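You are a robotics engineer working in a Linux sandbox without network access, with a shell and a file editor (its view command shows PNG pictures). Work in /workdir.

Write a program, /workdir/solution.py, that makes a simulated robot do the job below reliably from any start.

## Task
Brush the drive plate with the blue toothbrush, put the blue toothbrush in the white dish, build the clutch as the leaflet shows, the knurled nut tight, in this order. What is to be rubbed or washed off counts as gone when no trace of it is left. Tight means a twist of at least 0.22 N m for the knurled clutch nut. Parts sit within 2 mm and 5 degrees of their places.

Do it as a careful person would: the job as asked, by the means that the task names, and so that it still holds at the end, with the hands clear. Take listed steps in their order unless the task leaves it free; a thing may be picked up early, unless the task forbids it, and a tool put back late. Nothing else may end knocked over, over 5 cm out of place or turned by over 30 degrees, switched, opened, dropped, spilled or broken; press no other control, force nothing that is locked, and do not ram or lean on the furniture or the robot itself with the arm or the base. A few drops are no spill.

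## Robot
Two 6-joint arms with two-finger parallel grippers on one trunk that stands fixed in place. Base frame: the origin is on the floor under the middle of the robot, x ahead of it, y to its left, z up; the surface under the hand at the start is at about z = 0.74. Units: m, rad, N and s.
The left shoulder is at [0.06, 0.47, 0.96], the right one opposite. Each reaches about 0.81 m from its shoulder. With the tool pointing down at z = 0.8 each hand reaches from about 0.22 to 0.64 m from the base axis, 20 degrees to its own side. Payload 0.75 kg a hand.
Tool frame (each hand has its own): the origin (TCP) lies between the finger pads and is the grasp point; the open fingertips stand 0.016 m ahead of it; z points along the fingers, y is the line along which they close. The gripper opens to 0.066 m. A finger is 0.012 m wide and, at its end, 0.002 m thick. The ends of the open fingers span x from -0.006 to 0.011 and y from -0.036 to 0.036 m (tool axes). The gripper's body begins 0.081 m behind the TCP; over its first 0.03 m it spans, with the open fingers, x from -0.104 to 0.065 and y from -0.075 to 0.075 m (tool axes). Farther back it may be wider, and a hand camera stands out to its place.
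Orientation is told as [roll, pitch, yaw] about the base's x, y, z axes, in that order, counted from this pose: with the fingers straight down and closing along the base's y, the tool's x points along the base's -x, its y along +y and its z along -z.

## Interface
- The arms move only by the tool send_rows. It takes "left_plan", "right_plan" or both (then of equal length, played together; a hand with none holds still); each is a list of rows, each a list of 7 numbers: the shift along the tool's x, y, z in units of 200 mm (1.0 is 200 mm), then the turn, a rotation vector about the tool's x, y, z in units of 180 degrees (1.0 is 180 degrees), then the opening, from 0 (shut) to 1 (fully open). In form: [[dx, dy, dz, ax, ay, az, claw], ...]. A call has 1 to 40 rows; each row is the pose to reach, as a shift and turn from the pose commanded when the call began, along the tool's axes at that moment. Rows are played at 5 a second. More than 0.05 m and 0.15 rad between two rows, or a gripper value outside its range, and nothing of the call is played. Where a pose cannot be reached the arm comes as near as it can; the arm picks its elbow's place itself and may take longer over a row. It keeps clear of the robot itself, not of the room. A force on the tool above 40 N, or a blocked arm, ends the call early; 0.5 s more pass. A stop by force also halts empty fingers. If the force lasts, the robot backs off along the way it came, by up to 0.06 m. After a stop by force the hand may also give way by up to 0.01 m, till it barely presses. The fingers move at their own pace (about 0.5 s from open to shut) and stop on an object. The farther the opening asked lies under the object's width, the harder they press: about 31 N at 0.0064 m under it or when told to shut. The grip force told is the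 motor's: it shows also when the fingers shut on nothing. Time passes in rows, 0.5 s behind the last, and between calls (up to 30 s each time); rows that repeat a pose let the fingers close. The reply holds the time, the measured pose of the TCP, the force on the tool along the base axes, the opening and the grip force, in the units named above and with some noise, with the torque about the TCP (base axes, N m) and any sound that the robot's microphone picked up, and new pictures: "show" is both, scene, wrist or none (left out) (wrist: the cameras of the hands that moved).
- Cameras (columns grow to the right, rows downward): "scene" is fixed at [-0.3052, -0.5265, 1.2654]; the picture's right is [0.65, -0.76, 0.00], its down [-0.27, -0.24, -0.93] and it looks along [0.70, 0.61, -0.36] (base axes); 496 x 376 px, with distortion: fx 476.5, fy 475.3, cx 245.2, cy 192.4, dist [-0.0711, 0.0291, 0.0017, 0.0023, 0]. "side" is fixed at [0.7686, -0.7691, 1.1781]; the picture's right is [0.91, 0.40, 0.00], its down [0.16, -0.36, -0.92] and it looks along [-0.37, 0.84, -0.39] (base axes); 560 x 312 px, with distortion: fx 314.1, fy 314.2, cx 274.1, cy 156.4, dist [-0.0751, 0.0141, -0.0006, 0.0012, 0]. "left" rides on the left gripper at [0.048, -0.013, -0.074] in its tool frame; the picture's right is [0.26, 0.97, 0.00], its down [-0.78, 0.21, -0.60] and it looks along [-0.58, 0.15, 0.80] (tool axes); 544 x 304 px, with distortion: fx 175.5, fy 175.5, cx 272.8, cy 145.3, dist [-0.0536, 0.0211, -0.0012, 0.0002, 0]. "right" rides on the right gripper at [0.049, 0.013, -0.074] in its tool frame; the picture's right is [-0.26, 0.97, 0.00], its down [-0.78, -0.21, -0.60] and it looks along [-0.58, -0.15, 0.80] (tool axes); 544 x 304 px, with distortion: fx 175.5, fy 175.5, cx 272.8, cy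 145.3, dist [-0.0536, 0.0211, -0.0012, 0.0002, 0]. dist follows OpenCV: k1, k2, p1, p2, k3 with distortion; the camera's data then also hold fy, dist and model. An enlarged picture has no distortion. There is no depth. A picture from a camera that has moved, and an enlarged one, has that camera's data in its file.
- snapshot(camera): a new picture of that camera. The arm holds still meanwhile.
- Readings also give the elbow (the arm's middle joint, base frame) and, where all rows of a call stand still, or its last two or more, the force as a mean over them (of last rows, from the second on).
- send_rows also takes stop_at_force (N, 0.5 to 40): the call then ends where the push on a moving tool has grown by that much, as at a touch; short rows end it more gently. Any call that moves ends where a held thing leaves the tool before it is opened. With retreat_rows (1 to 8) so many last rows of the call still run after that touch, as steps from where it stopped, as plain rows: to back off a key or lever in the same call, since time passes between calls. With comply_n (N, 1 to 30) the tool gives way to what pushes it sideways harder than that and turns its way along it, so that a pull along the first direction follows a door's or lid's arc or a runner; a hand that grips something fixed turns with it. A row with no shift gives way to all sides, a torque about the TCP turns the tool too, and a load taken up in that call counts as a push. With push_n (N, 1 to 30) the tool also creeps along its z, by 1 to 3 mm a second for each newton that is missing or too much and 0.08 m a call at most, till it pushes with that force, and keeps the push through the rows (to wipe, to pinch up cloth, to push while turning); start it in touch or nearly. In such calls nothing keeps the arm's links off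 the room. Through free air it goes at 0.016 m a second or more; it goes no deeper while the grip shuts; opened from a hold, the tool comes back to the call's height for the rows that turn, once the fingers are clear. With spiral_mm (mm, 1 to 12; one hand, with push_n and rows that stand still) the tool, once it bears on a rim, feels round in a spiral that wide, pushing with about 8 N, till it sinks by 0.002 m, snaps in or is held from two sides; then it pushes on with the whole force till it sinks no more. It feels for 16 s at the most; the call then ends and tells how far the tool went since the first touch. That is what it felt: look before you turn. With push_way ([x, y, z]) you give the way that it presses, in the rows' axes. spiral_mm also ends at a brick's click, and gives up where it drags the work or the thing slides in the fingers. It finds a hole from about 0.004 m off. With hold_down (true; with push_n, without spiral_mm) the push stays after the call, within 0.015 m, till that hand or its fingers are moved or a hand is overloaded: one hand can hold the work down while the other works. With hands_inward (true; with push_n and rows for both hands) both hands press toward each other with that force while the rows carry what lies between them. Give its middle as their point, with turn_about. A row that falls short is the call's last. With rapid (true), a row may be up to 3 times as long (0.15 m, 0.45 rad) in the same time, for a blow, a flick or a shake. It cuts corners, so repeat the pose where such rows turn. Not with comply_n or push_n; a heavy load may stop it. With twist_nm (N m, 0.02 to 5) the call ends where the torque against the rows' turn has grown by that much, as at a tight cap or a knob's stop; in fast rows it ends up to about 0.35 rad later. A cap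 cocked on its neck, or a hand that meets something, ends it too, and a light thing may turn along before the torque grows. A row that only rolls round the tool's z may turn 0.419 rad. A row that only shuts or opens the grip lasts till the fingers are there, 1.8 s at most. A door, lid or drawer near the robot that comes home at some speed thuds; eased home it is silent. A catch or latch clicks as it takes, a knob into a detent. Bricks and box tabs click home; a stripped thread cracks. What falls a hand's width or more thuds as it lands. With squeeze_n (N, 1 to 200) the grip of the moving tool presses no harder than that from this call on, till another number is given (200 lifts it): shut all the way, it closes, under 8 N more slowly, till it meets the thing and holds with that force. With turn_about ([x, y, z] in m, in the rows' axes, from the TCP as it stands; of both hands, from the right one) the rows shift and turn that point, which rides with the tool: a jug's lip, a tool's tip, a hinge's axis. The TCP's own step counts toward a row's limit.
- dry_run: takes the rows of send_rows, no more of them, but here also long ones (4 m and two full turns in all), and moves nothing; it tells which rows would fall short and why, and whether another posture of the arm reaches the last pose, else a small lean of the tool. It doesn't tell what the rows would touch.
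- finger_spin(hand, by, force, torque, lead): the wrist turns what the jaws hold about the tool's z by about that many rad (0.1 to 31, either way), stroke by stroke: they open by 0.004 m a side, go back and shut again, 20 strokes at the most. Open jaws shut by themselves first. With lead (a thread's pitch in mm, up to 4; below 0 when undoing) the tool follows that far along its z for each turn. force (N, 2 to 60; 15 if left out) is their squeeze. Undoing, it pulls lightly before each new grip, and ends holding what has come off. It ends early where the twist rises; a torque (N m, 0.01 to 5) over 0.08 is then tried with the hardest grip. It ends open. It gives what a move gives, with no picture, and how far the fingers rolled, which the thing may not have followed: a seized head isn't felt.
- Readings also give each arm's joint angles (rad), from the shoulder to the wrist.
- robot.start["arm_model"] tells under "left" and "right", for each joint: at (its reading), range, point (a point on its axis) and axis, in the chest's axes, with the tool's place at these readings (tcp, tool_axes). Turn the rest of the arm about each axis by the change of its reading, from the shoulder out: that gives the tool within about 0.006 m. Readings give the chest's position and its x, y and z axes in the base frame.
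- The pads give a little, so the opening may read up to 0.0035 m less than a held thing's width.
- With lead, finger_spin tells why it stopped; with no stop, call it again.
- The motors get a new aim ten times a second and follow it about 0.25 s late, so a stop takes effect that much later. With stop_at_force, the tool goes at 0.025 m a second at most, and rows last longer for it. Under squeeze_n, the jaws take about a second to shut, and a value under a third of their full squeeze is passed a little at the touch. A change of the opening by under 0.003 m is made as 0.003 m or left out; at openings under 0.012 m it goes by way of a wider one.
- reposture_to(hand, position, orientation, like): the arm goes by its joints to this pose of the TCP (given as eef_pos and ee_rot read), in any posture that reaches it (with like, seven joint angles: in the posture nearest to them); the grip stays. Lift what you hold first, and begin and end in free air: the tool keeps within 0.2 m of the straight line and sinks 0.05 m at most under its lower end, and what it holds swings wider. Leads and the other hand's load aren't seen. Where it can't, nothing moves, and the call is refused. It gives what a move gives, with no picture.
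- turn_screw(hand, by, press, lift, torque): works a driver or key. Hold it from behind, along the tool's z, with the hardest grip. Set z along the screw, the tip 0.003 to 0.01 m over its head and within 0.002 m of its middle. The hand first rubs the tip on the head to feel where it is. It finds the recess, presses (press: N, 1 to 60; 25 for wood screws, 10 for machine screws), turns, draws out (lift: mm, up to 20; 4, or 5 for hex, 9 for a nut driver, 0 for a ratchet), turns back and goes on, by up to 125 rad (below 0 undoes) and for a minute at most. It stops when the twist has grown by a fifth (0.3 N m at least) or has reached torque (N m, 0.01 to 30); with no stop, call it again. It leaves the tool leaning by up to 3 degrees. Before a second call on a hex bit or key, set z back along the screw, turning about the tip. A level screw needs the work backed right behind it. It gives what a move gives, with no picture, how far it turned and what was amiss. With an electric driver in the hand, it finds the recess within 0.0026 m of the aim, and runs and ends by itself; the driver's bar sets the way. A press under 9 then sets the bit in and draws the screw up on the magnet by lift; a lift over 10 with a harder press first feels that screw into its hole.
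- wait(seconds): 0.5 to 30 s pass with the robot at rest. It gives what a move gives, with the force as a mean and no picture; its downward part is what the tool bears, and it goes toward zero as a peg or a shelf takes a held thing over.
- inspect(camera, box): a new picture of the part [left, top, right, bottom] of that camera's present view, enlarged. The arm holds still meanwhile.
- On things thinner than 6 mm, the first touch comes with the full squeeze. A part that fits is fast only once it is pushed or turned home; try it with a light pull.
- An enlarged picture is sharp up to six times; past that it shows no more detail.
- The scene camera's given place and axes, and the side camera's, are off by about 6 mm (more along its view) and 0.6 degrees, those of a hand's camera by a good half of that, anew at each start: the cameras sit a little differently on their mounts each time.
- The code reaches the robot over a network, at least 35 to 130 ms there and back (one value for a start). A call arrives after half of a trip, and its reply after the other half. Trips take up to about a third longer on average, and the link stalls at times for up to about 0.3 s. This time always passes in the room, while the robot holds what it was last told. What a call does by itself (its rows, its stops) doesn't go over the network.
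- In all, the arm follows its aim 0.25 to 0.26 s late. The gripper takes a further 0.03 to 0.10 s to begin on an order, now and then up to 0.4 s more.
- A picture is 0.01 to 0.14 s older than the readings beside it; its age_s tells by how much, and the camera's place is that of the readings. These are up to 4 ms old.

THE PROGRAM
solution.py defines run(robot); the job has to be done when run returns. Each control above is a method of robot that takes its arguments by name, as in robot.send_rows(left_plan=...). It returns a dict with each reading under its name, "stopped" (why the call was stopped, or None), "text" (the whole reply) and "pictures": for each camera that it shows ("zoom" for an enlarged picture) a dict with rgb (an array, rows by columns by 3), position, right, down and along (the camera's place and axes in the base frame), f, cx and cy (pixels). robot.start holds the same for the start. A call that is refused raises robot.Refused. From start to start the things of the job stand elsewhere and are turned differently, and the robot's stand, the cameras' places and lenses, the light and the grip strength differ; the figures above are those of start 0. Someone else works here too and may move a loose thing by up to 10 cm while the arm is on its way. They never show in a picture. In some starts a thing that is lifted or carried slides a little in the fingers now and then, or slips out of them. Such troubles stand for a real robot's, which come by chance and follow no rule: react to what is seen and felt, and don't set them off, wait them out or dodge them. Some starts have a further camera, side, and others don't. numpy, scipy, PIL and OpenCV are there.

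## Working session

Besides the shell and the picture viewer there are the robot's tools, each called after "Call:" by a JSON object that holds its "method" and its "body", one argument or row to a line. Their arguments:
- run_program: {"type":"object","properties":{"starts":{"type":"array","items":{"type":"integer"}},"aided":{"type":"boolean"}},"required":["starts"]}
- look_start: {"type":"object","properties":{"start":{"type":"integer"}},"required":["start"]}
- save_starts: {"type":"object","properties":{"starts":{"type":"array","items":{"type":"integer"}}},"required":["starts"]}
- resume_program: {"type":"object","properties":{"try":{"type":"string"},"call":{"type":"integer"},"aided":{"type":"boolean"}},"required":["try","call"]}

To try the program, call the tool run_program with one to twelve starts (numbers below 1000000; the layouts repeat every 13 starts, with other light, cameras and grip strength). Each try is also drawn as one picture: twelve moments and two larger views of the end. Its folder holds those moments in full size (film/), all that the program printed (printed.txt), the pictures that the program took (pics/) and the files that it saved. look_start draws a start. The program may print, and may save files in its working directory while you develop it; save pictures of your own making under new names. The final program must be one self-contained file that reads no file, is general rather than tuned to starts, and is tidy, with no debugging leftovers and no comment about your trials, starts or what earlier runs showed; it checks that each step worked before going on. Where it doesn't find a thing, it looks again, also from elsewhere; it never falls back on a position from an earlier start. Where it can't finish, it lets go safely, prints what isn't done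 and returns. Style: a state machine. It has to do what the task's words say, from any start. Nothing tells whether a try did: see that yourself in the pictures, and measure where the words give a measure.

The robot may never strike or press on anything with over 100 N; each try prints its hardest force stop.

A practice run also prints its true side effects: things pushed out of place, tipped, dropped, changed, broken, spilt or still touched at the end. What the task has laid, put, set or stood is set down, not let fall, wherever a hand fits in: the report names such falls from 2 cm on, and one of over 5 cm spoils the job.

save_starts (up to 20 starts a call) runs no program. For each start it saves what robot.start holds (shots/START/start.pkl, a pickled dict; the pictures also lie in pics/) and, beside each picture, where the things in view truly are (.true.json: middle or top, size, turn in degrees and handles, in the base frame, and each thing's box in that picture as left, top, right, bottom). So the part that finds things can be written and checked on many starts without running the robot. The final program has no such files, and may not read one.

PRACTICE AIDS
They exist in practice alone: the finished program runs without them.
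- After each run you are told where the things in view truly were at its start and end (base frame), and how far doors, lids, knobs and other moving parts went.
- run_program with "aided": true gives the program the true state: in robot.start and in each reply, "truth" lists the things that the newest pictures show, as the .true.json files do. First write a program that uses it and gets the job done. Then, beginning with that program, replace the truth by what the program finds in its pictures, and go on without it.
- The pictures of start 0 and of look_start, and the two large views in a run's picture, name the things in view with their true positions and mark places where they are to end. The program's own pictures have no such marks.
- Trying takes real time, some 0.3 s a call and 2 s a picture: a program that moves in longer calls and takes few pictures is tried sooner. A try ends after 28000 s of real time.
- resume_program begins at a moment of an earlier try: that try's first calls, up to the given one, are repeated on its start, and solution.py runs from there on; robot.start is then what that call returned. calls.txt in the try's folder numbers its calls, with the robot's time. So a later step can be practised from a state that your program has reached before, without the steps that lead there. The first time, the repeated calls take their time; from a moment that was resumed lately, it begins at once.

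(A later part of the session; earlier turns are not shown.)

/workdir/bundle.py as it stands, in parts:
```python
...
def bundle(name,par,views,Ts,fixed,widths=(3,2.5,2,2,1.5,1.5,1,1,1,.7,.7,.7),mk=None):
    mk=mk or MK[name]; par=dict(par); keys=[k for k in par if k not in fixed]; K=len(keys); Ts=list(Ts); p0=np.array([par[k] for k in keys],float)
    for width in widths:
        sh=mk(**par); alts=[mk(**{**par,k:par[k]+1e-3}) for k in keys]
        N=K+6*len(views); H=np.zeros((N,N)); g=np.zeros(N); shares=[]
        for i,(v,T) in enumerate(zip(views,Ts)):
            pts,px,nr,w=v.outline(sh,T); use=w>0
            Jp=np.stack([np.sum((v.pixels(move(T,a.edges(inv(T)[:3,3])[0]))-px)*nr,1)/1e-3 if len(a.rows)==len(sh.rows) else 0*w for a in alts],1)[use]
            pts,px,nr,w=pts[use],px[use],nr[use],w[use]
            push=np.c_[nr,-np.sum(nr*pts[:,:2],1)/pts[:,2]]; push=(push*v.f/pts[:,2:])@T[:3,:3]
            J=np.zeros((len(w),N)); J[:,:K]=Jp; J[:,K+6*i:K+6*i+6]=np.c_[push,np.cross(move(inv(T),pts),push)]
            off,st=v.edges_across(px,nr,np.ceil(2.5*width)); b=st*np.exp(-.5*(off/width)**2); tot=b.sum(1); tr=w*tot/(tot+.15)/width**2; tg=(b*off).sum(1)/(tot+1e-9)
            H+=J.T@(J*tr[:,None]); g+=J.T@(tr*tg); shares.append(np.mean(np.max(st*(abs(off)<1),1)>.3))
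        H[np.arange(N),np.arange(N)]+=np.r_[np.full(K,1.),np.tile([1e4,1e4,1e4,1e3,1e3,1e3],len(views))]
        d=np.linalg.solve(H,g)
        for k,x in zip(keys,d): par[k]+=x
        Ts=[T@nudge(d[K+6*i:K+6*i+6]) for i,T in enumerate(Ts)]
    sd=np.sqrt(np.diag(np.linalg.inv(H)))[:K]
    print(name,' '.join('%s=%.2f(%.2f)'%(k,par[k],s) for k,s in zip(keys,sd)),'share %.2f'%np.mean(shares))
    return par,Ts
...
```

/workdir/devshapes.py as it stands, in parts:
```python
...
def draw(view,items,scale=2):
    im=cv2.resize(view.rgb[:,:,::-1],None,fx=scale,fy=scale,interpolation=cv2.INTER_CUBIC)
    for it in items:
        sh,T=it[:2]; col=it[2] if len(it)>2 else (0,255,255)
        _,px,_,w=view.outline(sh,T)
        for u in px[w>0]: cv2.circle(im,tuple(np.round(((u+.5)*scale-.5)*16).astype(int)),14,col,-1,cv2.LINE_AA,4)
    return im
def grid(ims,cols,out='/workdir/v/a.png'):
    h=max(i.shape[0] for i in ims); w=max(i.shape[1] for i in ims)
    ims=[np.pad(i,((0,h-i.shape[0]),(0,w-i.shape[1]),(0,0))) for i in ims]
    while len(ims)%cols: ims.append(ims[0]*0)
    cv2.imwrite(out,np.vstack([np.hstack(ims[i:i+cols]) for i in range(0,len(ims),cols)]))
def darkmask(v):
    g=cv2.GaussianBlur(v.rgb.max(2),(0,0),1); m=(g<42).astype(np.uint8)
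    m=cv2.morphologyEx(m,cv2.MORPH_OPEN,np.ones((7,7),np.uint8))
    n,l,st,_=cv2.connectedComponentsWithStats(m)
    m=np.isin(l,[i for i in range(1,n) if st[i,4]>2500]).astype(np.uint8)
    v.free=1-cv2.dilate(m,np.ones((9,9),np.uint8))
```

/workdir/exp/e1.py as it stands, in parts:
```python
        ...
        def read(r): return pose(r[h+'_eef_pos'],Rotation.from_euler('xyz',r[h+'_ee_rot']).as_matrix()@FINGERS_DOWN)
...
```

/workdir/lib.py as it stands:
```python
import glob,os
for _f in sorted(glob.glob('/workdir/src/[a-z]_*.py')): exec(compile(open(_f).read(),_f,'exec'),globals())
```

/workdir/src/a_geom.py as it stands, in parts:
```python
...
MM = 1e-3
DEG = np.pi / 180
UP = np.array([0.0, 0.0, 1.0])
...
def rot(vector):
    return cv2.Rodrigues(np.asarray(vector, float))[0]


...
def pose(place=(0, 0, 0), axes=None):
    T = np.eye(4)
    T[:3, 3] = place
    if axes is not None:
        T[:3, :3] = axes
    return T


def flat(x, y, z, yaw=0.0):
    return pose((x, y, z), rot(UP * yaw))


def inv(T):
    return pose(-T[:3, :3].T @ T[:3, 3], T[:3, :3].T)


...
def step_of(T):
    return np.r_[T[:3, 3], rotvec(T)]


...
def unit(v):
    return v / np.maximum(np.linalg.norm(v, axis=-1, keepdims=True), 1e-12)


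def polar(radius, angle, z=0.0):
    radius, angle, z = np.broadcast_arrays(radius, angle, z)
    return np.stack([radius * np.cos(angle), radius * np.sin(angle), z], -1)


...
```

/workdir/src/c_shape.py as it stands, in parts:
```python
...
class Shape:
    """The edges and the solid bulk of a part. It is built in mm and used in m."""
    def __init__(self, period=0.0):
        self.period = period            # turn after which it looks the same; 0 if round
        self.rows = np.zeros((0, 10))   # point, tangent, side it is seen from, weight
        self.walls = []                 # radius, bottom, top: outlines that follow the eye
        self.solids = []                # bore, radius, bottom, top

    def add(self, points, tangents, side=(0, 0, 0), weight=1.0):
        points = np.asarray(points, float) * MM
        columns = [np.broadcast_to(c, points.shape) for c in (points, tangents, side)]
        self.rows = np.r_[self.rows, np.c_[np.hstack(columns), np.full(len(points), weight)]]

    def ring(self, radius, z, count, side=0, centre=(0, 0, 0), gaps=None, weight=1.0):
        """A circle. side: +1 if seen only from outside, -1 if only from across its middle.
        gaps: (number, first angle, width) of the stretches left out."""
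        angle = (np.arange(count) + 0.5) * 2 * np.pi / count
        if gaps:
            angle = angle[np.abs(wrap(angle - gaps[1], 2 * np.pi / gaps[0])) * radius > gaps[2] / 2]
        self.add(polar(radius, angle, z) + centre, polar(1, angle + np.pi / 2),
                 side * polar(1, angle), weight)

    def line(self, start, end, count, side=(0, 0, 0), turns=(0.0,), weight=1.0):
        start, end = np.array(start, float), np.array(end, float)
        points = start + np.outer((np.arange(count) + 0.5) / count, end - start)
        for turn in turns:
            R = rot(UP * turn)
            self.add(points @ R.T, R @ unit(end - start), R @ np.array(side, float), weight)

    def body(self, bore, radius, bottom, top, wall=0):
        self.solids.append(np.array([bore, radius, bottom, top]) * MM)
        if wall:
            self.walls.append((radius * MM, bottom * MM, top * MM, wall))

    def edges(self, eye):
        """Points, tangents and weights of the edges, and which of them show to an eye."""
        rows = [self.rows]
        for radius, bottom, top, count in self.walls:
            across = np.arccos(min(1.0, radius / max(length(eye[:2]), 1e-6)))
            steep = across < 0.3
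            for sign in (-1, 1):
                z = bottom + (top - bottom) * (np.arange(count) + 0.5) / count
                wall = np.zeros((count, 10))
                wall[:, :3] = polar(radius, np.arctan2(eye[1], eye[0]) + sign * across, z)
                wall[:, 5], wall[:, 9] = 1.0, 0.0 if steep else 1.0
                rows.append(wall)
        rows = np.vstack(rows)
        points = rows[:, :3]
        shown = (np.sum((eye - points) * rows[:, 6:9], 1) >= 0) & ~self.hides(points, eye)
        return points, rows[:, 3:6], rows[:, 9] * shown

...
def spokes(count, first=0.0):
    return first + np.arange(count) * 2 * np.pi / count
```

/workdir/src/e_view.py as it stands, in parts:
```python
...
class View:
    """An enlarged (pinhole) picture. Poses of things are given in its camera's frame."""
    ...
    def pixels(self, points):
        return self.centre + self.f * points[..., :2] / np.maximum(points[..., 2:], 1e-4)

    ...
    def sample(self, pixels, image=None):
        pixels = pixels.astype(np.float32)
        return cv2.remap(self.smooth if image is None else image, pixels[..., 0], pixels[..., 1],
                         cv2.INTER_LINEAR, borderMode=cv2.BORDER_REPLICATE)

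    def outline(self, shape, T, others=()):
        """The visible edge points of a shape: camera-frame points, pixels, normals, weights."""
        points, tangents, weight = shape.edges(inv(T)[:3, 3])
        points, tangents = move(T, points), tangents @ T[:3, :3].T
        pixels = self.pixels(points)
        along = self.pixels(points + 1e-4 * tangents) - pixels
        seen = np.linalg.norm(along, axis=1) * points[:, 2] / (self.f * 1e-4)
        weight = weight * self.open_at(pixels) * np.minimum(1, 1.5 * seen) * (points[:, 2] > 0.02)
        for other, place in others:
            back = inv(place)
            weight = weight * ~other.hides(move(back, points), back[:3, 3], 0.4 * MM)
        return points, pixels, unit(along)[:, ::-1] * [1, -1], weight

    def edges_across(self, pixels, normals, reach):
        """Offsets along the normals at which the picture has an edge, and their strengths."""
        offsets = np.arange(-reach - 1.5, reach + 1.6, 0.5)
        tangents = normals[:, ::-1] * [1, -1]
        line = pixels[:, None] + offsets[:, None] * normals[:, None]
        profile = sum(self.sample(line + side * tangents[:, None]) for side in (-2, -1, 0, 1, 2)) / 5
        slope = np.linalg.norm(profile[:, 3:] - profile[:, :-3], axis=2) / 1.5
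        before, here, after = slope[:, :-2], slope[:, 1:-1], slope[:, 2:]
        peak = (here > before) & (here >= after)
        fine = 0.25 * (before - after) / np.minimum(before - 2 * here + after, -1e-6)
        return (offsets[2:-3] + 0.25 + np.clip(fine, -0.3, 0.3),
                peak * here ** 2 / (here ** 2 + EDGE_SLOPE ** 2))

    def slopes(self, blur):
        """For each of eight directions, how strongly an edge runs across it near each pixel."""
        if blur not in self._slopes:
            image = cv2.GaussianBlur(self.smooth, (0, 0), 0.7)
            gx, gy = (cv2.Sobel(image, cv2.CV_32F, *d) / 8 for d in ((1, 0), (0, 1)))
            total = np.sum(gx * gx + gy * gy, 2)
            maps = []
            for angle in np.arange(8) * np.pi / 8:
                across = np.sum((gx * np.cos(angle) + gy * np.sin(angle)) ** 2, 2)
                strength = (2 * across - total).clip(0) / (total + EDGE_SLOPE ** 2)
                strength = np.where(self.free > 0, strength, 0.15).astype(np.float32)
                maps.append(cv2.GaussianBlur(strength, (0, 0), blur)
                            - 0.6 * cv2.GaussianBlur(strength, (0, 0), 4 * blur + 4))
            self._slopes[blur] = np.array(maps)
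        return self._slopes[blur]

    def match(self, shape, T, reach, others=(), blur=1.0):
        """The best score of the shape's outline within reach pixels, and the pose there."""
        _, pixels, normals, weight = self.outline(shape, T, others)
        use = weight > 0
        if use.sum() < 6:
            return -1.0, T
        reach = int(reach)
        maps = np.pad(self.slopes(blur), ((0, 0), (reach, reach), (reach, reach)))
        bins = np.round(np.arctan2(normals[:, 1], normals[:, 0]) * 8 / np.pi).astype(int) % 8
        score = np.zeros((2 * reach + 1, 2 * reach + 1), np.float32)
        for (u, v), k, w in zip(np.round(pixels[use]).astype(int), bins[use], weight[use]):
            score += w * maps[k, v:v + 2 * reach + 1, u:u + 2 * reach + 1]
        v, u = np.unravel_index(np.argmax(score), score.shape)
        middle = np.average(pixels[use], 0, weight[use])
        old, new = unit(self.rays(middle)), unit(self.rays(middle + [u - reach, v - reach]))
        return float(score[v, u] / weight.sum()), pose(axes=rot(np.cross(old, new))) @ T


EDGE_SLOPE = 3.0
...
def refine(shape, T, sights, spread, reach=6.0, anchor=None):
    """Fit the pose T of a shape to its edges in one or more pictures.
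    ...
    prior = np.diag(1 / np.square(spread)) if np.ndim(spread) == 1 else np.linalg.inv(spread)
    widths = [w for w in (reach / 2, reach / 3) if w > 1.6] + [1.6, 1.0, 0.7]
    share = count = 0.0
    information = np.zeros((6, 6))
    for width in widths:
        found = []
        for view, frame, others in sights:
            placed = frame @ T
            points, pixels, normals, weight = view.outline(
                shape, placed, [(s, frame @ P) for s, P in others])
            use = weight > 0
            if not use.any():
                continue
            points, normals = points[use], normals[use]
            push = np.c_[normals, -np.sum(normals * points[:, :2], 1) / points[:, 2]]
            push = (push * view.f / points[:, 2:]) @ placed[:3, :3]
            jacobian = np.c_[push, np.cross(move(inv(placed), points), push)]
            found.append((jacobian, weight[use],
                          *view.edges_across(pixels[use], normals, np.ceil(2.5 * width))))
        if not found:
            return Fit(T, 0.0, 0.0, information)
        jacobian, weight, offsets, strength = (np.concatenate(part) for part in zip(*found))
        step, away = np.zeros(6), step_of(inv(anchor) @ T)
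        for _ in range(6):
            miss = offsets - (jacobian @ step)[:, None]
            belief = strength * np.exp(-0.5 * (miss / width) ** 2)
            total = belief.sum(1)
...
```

```bash
cd /workdir; python3 t3.py 2>&1 | head -1; cat > src/d_parts.py <<'E'

# ----------------------------------------------------------------------------- the parts

TABLE = 0.74
REST = 14 * MM                  # height of the wooden rests under the discs
KEY = -np.pi / 2                # where the jig's key points


def jig_shape():
    s, sides, notches = Shape(2 * np.pi), spokes(4), spokes(6, KEY)
    s.line((70, -66, 10.1), (70, 66, 10.1), 24, (-1, 0, 0), sides)
    s.line((70, -66, 0), (70, 66, 0), 24, (1, 0, 0), sides)
    for side in sides:
        s.ring(5.4, 15.3, 12, -1, polar(84.4, side + np.pi / 4))
    s.ring(52.1, 46.4, 120, -1)
    s.ring(52.1, 41.3, 120, 1)
    s.ring(29.9, 55.8, 90, -1, gaps=(6, KEY, 9.2))
    s.ring(29.9, 46.4, 90, 1, gaps=(6, KEY, 9.2))
    s.line((25.6, -3, 55.8), (25.6, 3, 55.8), 3, (-1, 0, 0), notches)
    for sign in (1, -1):
        s.line((26.1, 4.1 * sign, 54.8), (29.2, 4.1 * sign, 54.8), 2, (0, sign, 0), notches)
        s.line((29.6, 4.1 * sign, 47.4), (29.6, 4.1 * sign, 53.8), 3, (1, 0, 0), notches)
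        s.line((1.8 * sign, -9.9, 57), (1.8 * sign, -9.9, 67), 4)
    s.ring(8.05, 55.8, 20, 1)
    s.ring(5.0, 103.6, 20)
    s.body(0, 23.5, 10, 41.3)
    s.body(0, 52.1, 41.3, 46.4)
    s.body(0, 29.4, 46.4, 55.8)
    s.body(0, 8.05, 55.8, 89, 10)
    s.body(0, 5.8, 89, 103.6, 4)
    return s


def friction_shape():
    s, tabs = Shape(np.pi / 4), spokes(8)
    s.ring(50, 4, 128)
    s.ring(31.1, 4, 96)
    s.line((55.1, -5, 3), (55.1, 5, 3), 4, (-1, 0, 0), tabs)
    for sign in (1, -1):
        s.line((51, 6.05 * sign, 3), (54.6, 6.05 * sign, 3), 2, (0, -sign, 0), tabs)
    s.body(31.1, 50, 0, 4)
    return s


def steel_shape():
    s, teeth = Shape(np.pi / 3), spokes(6)
    s.ring(50, 2, 128)
    s.ring(50, 0, 128, 1)
    s.ring(30.33, 2, 96, gaps=(6, 0, 8.2))
    s.ring(30.33, 0, 96, -1, gaps=(6, 0, 8.2))
    s.line((26.56, -2.6, 2), (26.56, 2.6, 2), 3, turns=teeth)
    for sign in (1, -1):
        s.line((27, 3.08 * sign, 2), (29.6, 3.08 * sign, 2), 2, (0, -sign, 0), teeth)
    s.body(30.33, 50, 0, 2)
    return s


def plate_shape(ro=56, z1=6, tr=61.5, ti=54, tw=13.7, tz=7, tp=0., hp=37.5, hr=6.3, hph=0., ip=50,
                ir=3, iph=0., br=13, bi=8.8, h=34):
    s, tabs = Shape(2 * np.pi), spokes(8, np.pi / 8 + tp / 58)
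    s.ring(ro, z1, 128, gaps=(8, tabs[0], 16), plain=1)
    s.line((tr, 1 - tw / 2, tz), (tr, tw / 2 - 1, tz), 4, (-1, 0, 0), tabs)
    s.line((tr, 1 - tw / 2, 0), (tr, tw / 2 - 1, 0), 4, (1, 0, 0), tabs)
    s.line((ti, 1 - tw / 2, tz), (ti, tw / 2 - 1, tz), 4, turns=tabs, plain=1)
    for sign in (1, -1):
        s.line((ti + 1, sign * tw / 2, tz), (tr - .5, sign * tw / 2, tz), 3, (0, -sign, 0), tabs)
    for angle in spokes(7, hph / 37):
        s.ring(hr, z1, 20, 0, polar(hp, angle), plain=-1)
    s.ring(ir, z1, 12, 0, polar(ip, np.pi + iph / 48), plain=-1)
    s.ring(bi, h, 30, plain=-1)
    s.body(bi, br, z1, h)
    return s


def cover_shape():
    s = Shape()
    s.ring(47, 3.05, 128, -1)
    s.ring(47, 0, 128, 1)
    s.ring(20.75, 13, 64)
    s.ring(20.75, 3.05, 64, 1)
    s.ring(14.27, 13, 48)
    s.body(14.27, 47, 0, 3.05)
    s.body(14.27, 20.75, 3.05, 13, 3)
    return s


def nut_shape():
    s = Shape()
    s.ring(17.8, 14, 80)
    s.ring(17.8, 0, 80, 1)
    s.ring(6.3, 14, 40)
    s.body(6.3, 17.8, 0, 14, 6)
    return s


def spring_shape():
    s = Shape()
    s.ring(6, 22, 40, -1)
    s.ring(6, 0, 40, 1)
    s.ring(4, 22, 30)
    s.body(4, 6, 0, 22, 12)
    return s


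class Kind:
    """A sort of part: its shape, and the upright cylinder that holds it."""

    def __init__(self, name, shape, radius, height):
        self.name, self.shape, self.radius, self.height = name, shape, radius * MM, height * MM


JIG = Kind("jig", jig_shape(), 99, 104)
FRICTION = Kind("friction disc", friction_shape(), 55, 4)
STEEL = Kind("steel disc", steel_shape(), 50, 2)
PLATE = Kind("drive plate", plate_shape(), 62, 34)
COVER = Kind("spring cover", cover_shape(), 47, 13)
NUT = Kind("knurled nut", nut_shape(), 18, 14)
SPRING = Kind("spring", spring_shape(), 6, 22)

E
python3 - <<'E'
s=open('/workdir/src/c_shape.py').read()
s=s.replace("np.zeros((0, 10))   # point, tangent, side it is seen from, weight","np.zeros((0, 11))   # point, tangent, side it is seen from, weight, plain side")
s=s.replace("side=(0, 0, 0), weight=1.0):\n        points = np.asarray","side=(0, 0, 0), weight=1.0, plain=0):\n        points = np.asarray")
s=s.replace("""        self.rows = np.r_[self.rows, np.c_[np.hstack(columns), np.full(len(points), weight)]]""","""        columns.append(np.tile([weight, plain], (len(points), 1)))
        self.rows = np.r_[self.rows, np.hstack(columns)]""")
s=s.replace("gaps=None, weight=1.0):","gaps=None, weight=1.0, plain=0):").replace("side * polar(1, angle), weight)","side * polar(1, angle), weight, plain)")
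s=s.replace('''width) of the stretches left out."""''','''width) of the stretches left out.
        plain: +1 if the picture is plain just outside of it, -1 if just inside."""''')
s=s.replace("turns=(0.0,), weight=1.0):","turns=(0.0,), weight=1.0, plain=0):").replace("R @ np.array(side, float), weight)","R @ np.array(side, float), weight, plain)")
s=s.replace("np.zeros((count, 10))","np.zeros((count, 11))").replace("return points, rows[:, 3:6], rows[:, 9] * shown","return points, rows[:, 3:6], rows[:, 9] * shown, rows[:, 10]")
s=s.replace('"""Points, tangents and weights of the edges, and which of them show to an eye."""','"""The edges\' points, tangents, weights (0 where hidden from the eye) and plain sides."""')
open('/workdir/src/c_shape.py','w').write(s)
s=open('/workdir/src/e_view.py').read()
s=s.replace("points, tangents, weight = shape.edges(","points, tangents, weight, plain = shape.edges(")
s=s.replace("return points, pixels, unit(along)[:, ::-1] * [1, -1], weight","return points, pixels, unit(along)[:, ::-1] * [-1, 1], weight, plain")
s=s.replace('camera-frame points, pixels, normals, weights."""','points, pixels, normals, weights, plain sides."""')
old=s[s.index("    def edges_across"):s.index("    def slopes")]
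new='''    def edges_across(self, pixels, normals, plain, reach):
        """Offsets along the normals at which the picture has an edge, and their strengths."""
        offsets = np.arange(-reach - 6.5, reach + 6.6, 0.5)
        tangents = normals[:, ::-1] * [1, -1]
        line = pixels[:, None] + offsets[:, None] * normals[:, None]
        profile = sum(self.sample(line + side * tangents[:, None]) for side in (-2, -1, 0, 1, 2)) / 5
        slope = np.linalg.norm(profile[:, 3:] - profile[:, :-3], axis=2) / 1.5
        before, here, after = slope[:, 10:-12], slope[:, 11:-11], slope[:, 12:-10]
        peak = (here > before) & (here >= after)
        fine = 0.25 * (before - after) / np.minimum(before - 2 * here + after, -1e-6)
        mean = cv2.blur(slope, (7, 1))
        beside = np.where(plain[:, None] > 0, mean[:, 19:-3], mean[:, 3:-19]) * np.abs(plain[:, None])
        return (offsets[12:-13] + 0.25 + np.clip(fine, -0.3, 0.3),
                peak * here ** 2 / (here ** 2 + EDGE_SLOPE ** 2 + (5 * beside) ** 2))

'''
s=s.replace(old,new)
s=s.replace("_, pixels, normals, weight = self.outline","_, pixels, normals, weight, _ = self.outline")
s=s.replace("points, pixels, normals, weight = view.outline(","points, pixels, normals, weight, plain = view.outline(")
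s=s.replace("*view.edges_across(pixels[use], normals, np.ceil(2.5 * width))","*view.edges_across(pixels[use], normals, plain[use], np.ceil(2.5 * width))")
open('/workdir/src/e_view.py','w').write(s)
s=open('/workdir/devshapes.py').read().replace("_,px,_,w=view.outline(sh,T)","_,px,_,w,_=view.outline(sh,T)"); open('/workdir/devshapes.py','w').write(s)
s=open('/workdir/bundle.py').read().replace("pts,px,nr,w=v.outline(sh,T)","pts,px,nr,w,pl=v.outline(sh,T)").replace("v.edges_across(px,nr,np.ceil","v.edges_across(px,nr,pl[use],np.ceil"); open('/workdir/bundle.py','w').write(s)
E
cat > p1.py <<'E'
from bundle import *
import pickle,inspect
L=pickle.load(open('runs/007_start2/log.pkl','rb')); E=[e for e in L if e['tag']=='plate']
E6=[e for e in pickle.load(open('runs/006_start2/log.pkl','rb')) if e['tag']=='plate']
vs=[View(e['pic']) for e in E6+E[4:]]; [darkmask(v) for v in vs]
par={k:p.default for k,p in inspect.signature(plate_shape).parameters.items()}
R=pickle.load(open('fit2.pkl','rb'))['plate'][1]; sh=plate_shape(); Ts=[]
for v in vs:
    T0=inv(v.told)@pose((.376,.008,.741),rot(np.array([2.5,1,-2.5])*DEG)@rot(UP*-89*DEG))
    s,T=max((v.match(sh,pose(T0[:3,3]*sc,T0[:3,:3])@flat(0,0,0,y*DEG),50,blur=1.) for sc in(.97,.985,1,1.015,1.03) for y in(-4,-2,0,2,4)),key=lambda t:t[0])
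    f=refine(sh,T,[(v,np.eye(4),[])],[.004]*3+[.04]*3,8); Ts.append(f.T); print(round(s,2),round(f.share,2),np.round(step_of(v.told@f.T@flat(0,0,0,89*DEG))*[1e3,1e3,1e3,57,57,57],1))
v4=[View(e['pic']) for e in E[:4]]; [darkmask(v) for v in v4]
vs+=v4; Ts+=[inv(v.told)@vs[6].told@Ts[6] for v in v4]
par,Ts=bundle('plate',par,vs,Ts,['h','hp','br'],mk=plate_shape)
grid([draw(vs[i],[(plate_shape(**par),Ts[i])],2)[:,220:870] for i in (0,1,3,5,8,10)],3)
E
python3 p1.py
```

```text
[0.26 0.32 0.15 1.22 0.62 0.98]
0.41 0.66 [366.2  10.3 745.2   3.7   1.5  -6.5]
0.33 0.56 [364.7   2.9 736.5   2.2   2.6  -6.6]
0.35 0.66 [365.2   7.8 740.8   2.    2.8  -6.3]
0.32 0.55 [372.    6.4 740.    3.1   1.6  -6.8]
0.3 0.51 [373.    7.5 741.    3.4   1.7  -6.8]
0.31 0.65 [371.4  12.2 737.7   3.9   1.1  -6.1]
0.37 0.63 [370.8   8.5 743.8   3.5   3.   -5.7]
plate ro=56.08(0.03) z1=6.20(0.09) tr=60.31(0.04) ti=54.49(0.04) tw=13.43(0.07) tz=7.31(0.11) tp=-1.90(0.43) hr=6.16(0.01) hph=0.24(0.28) ip=49.09(0.09) ir=2.27(0.06) iph=0.47(0.37) bi=9.54(0.03) share 0.77
```

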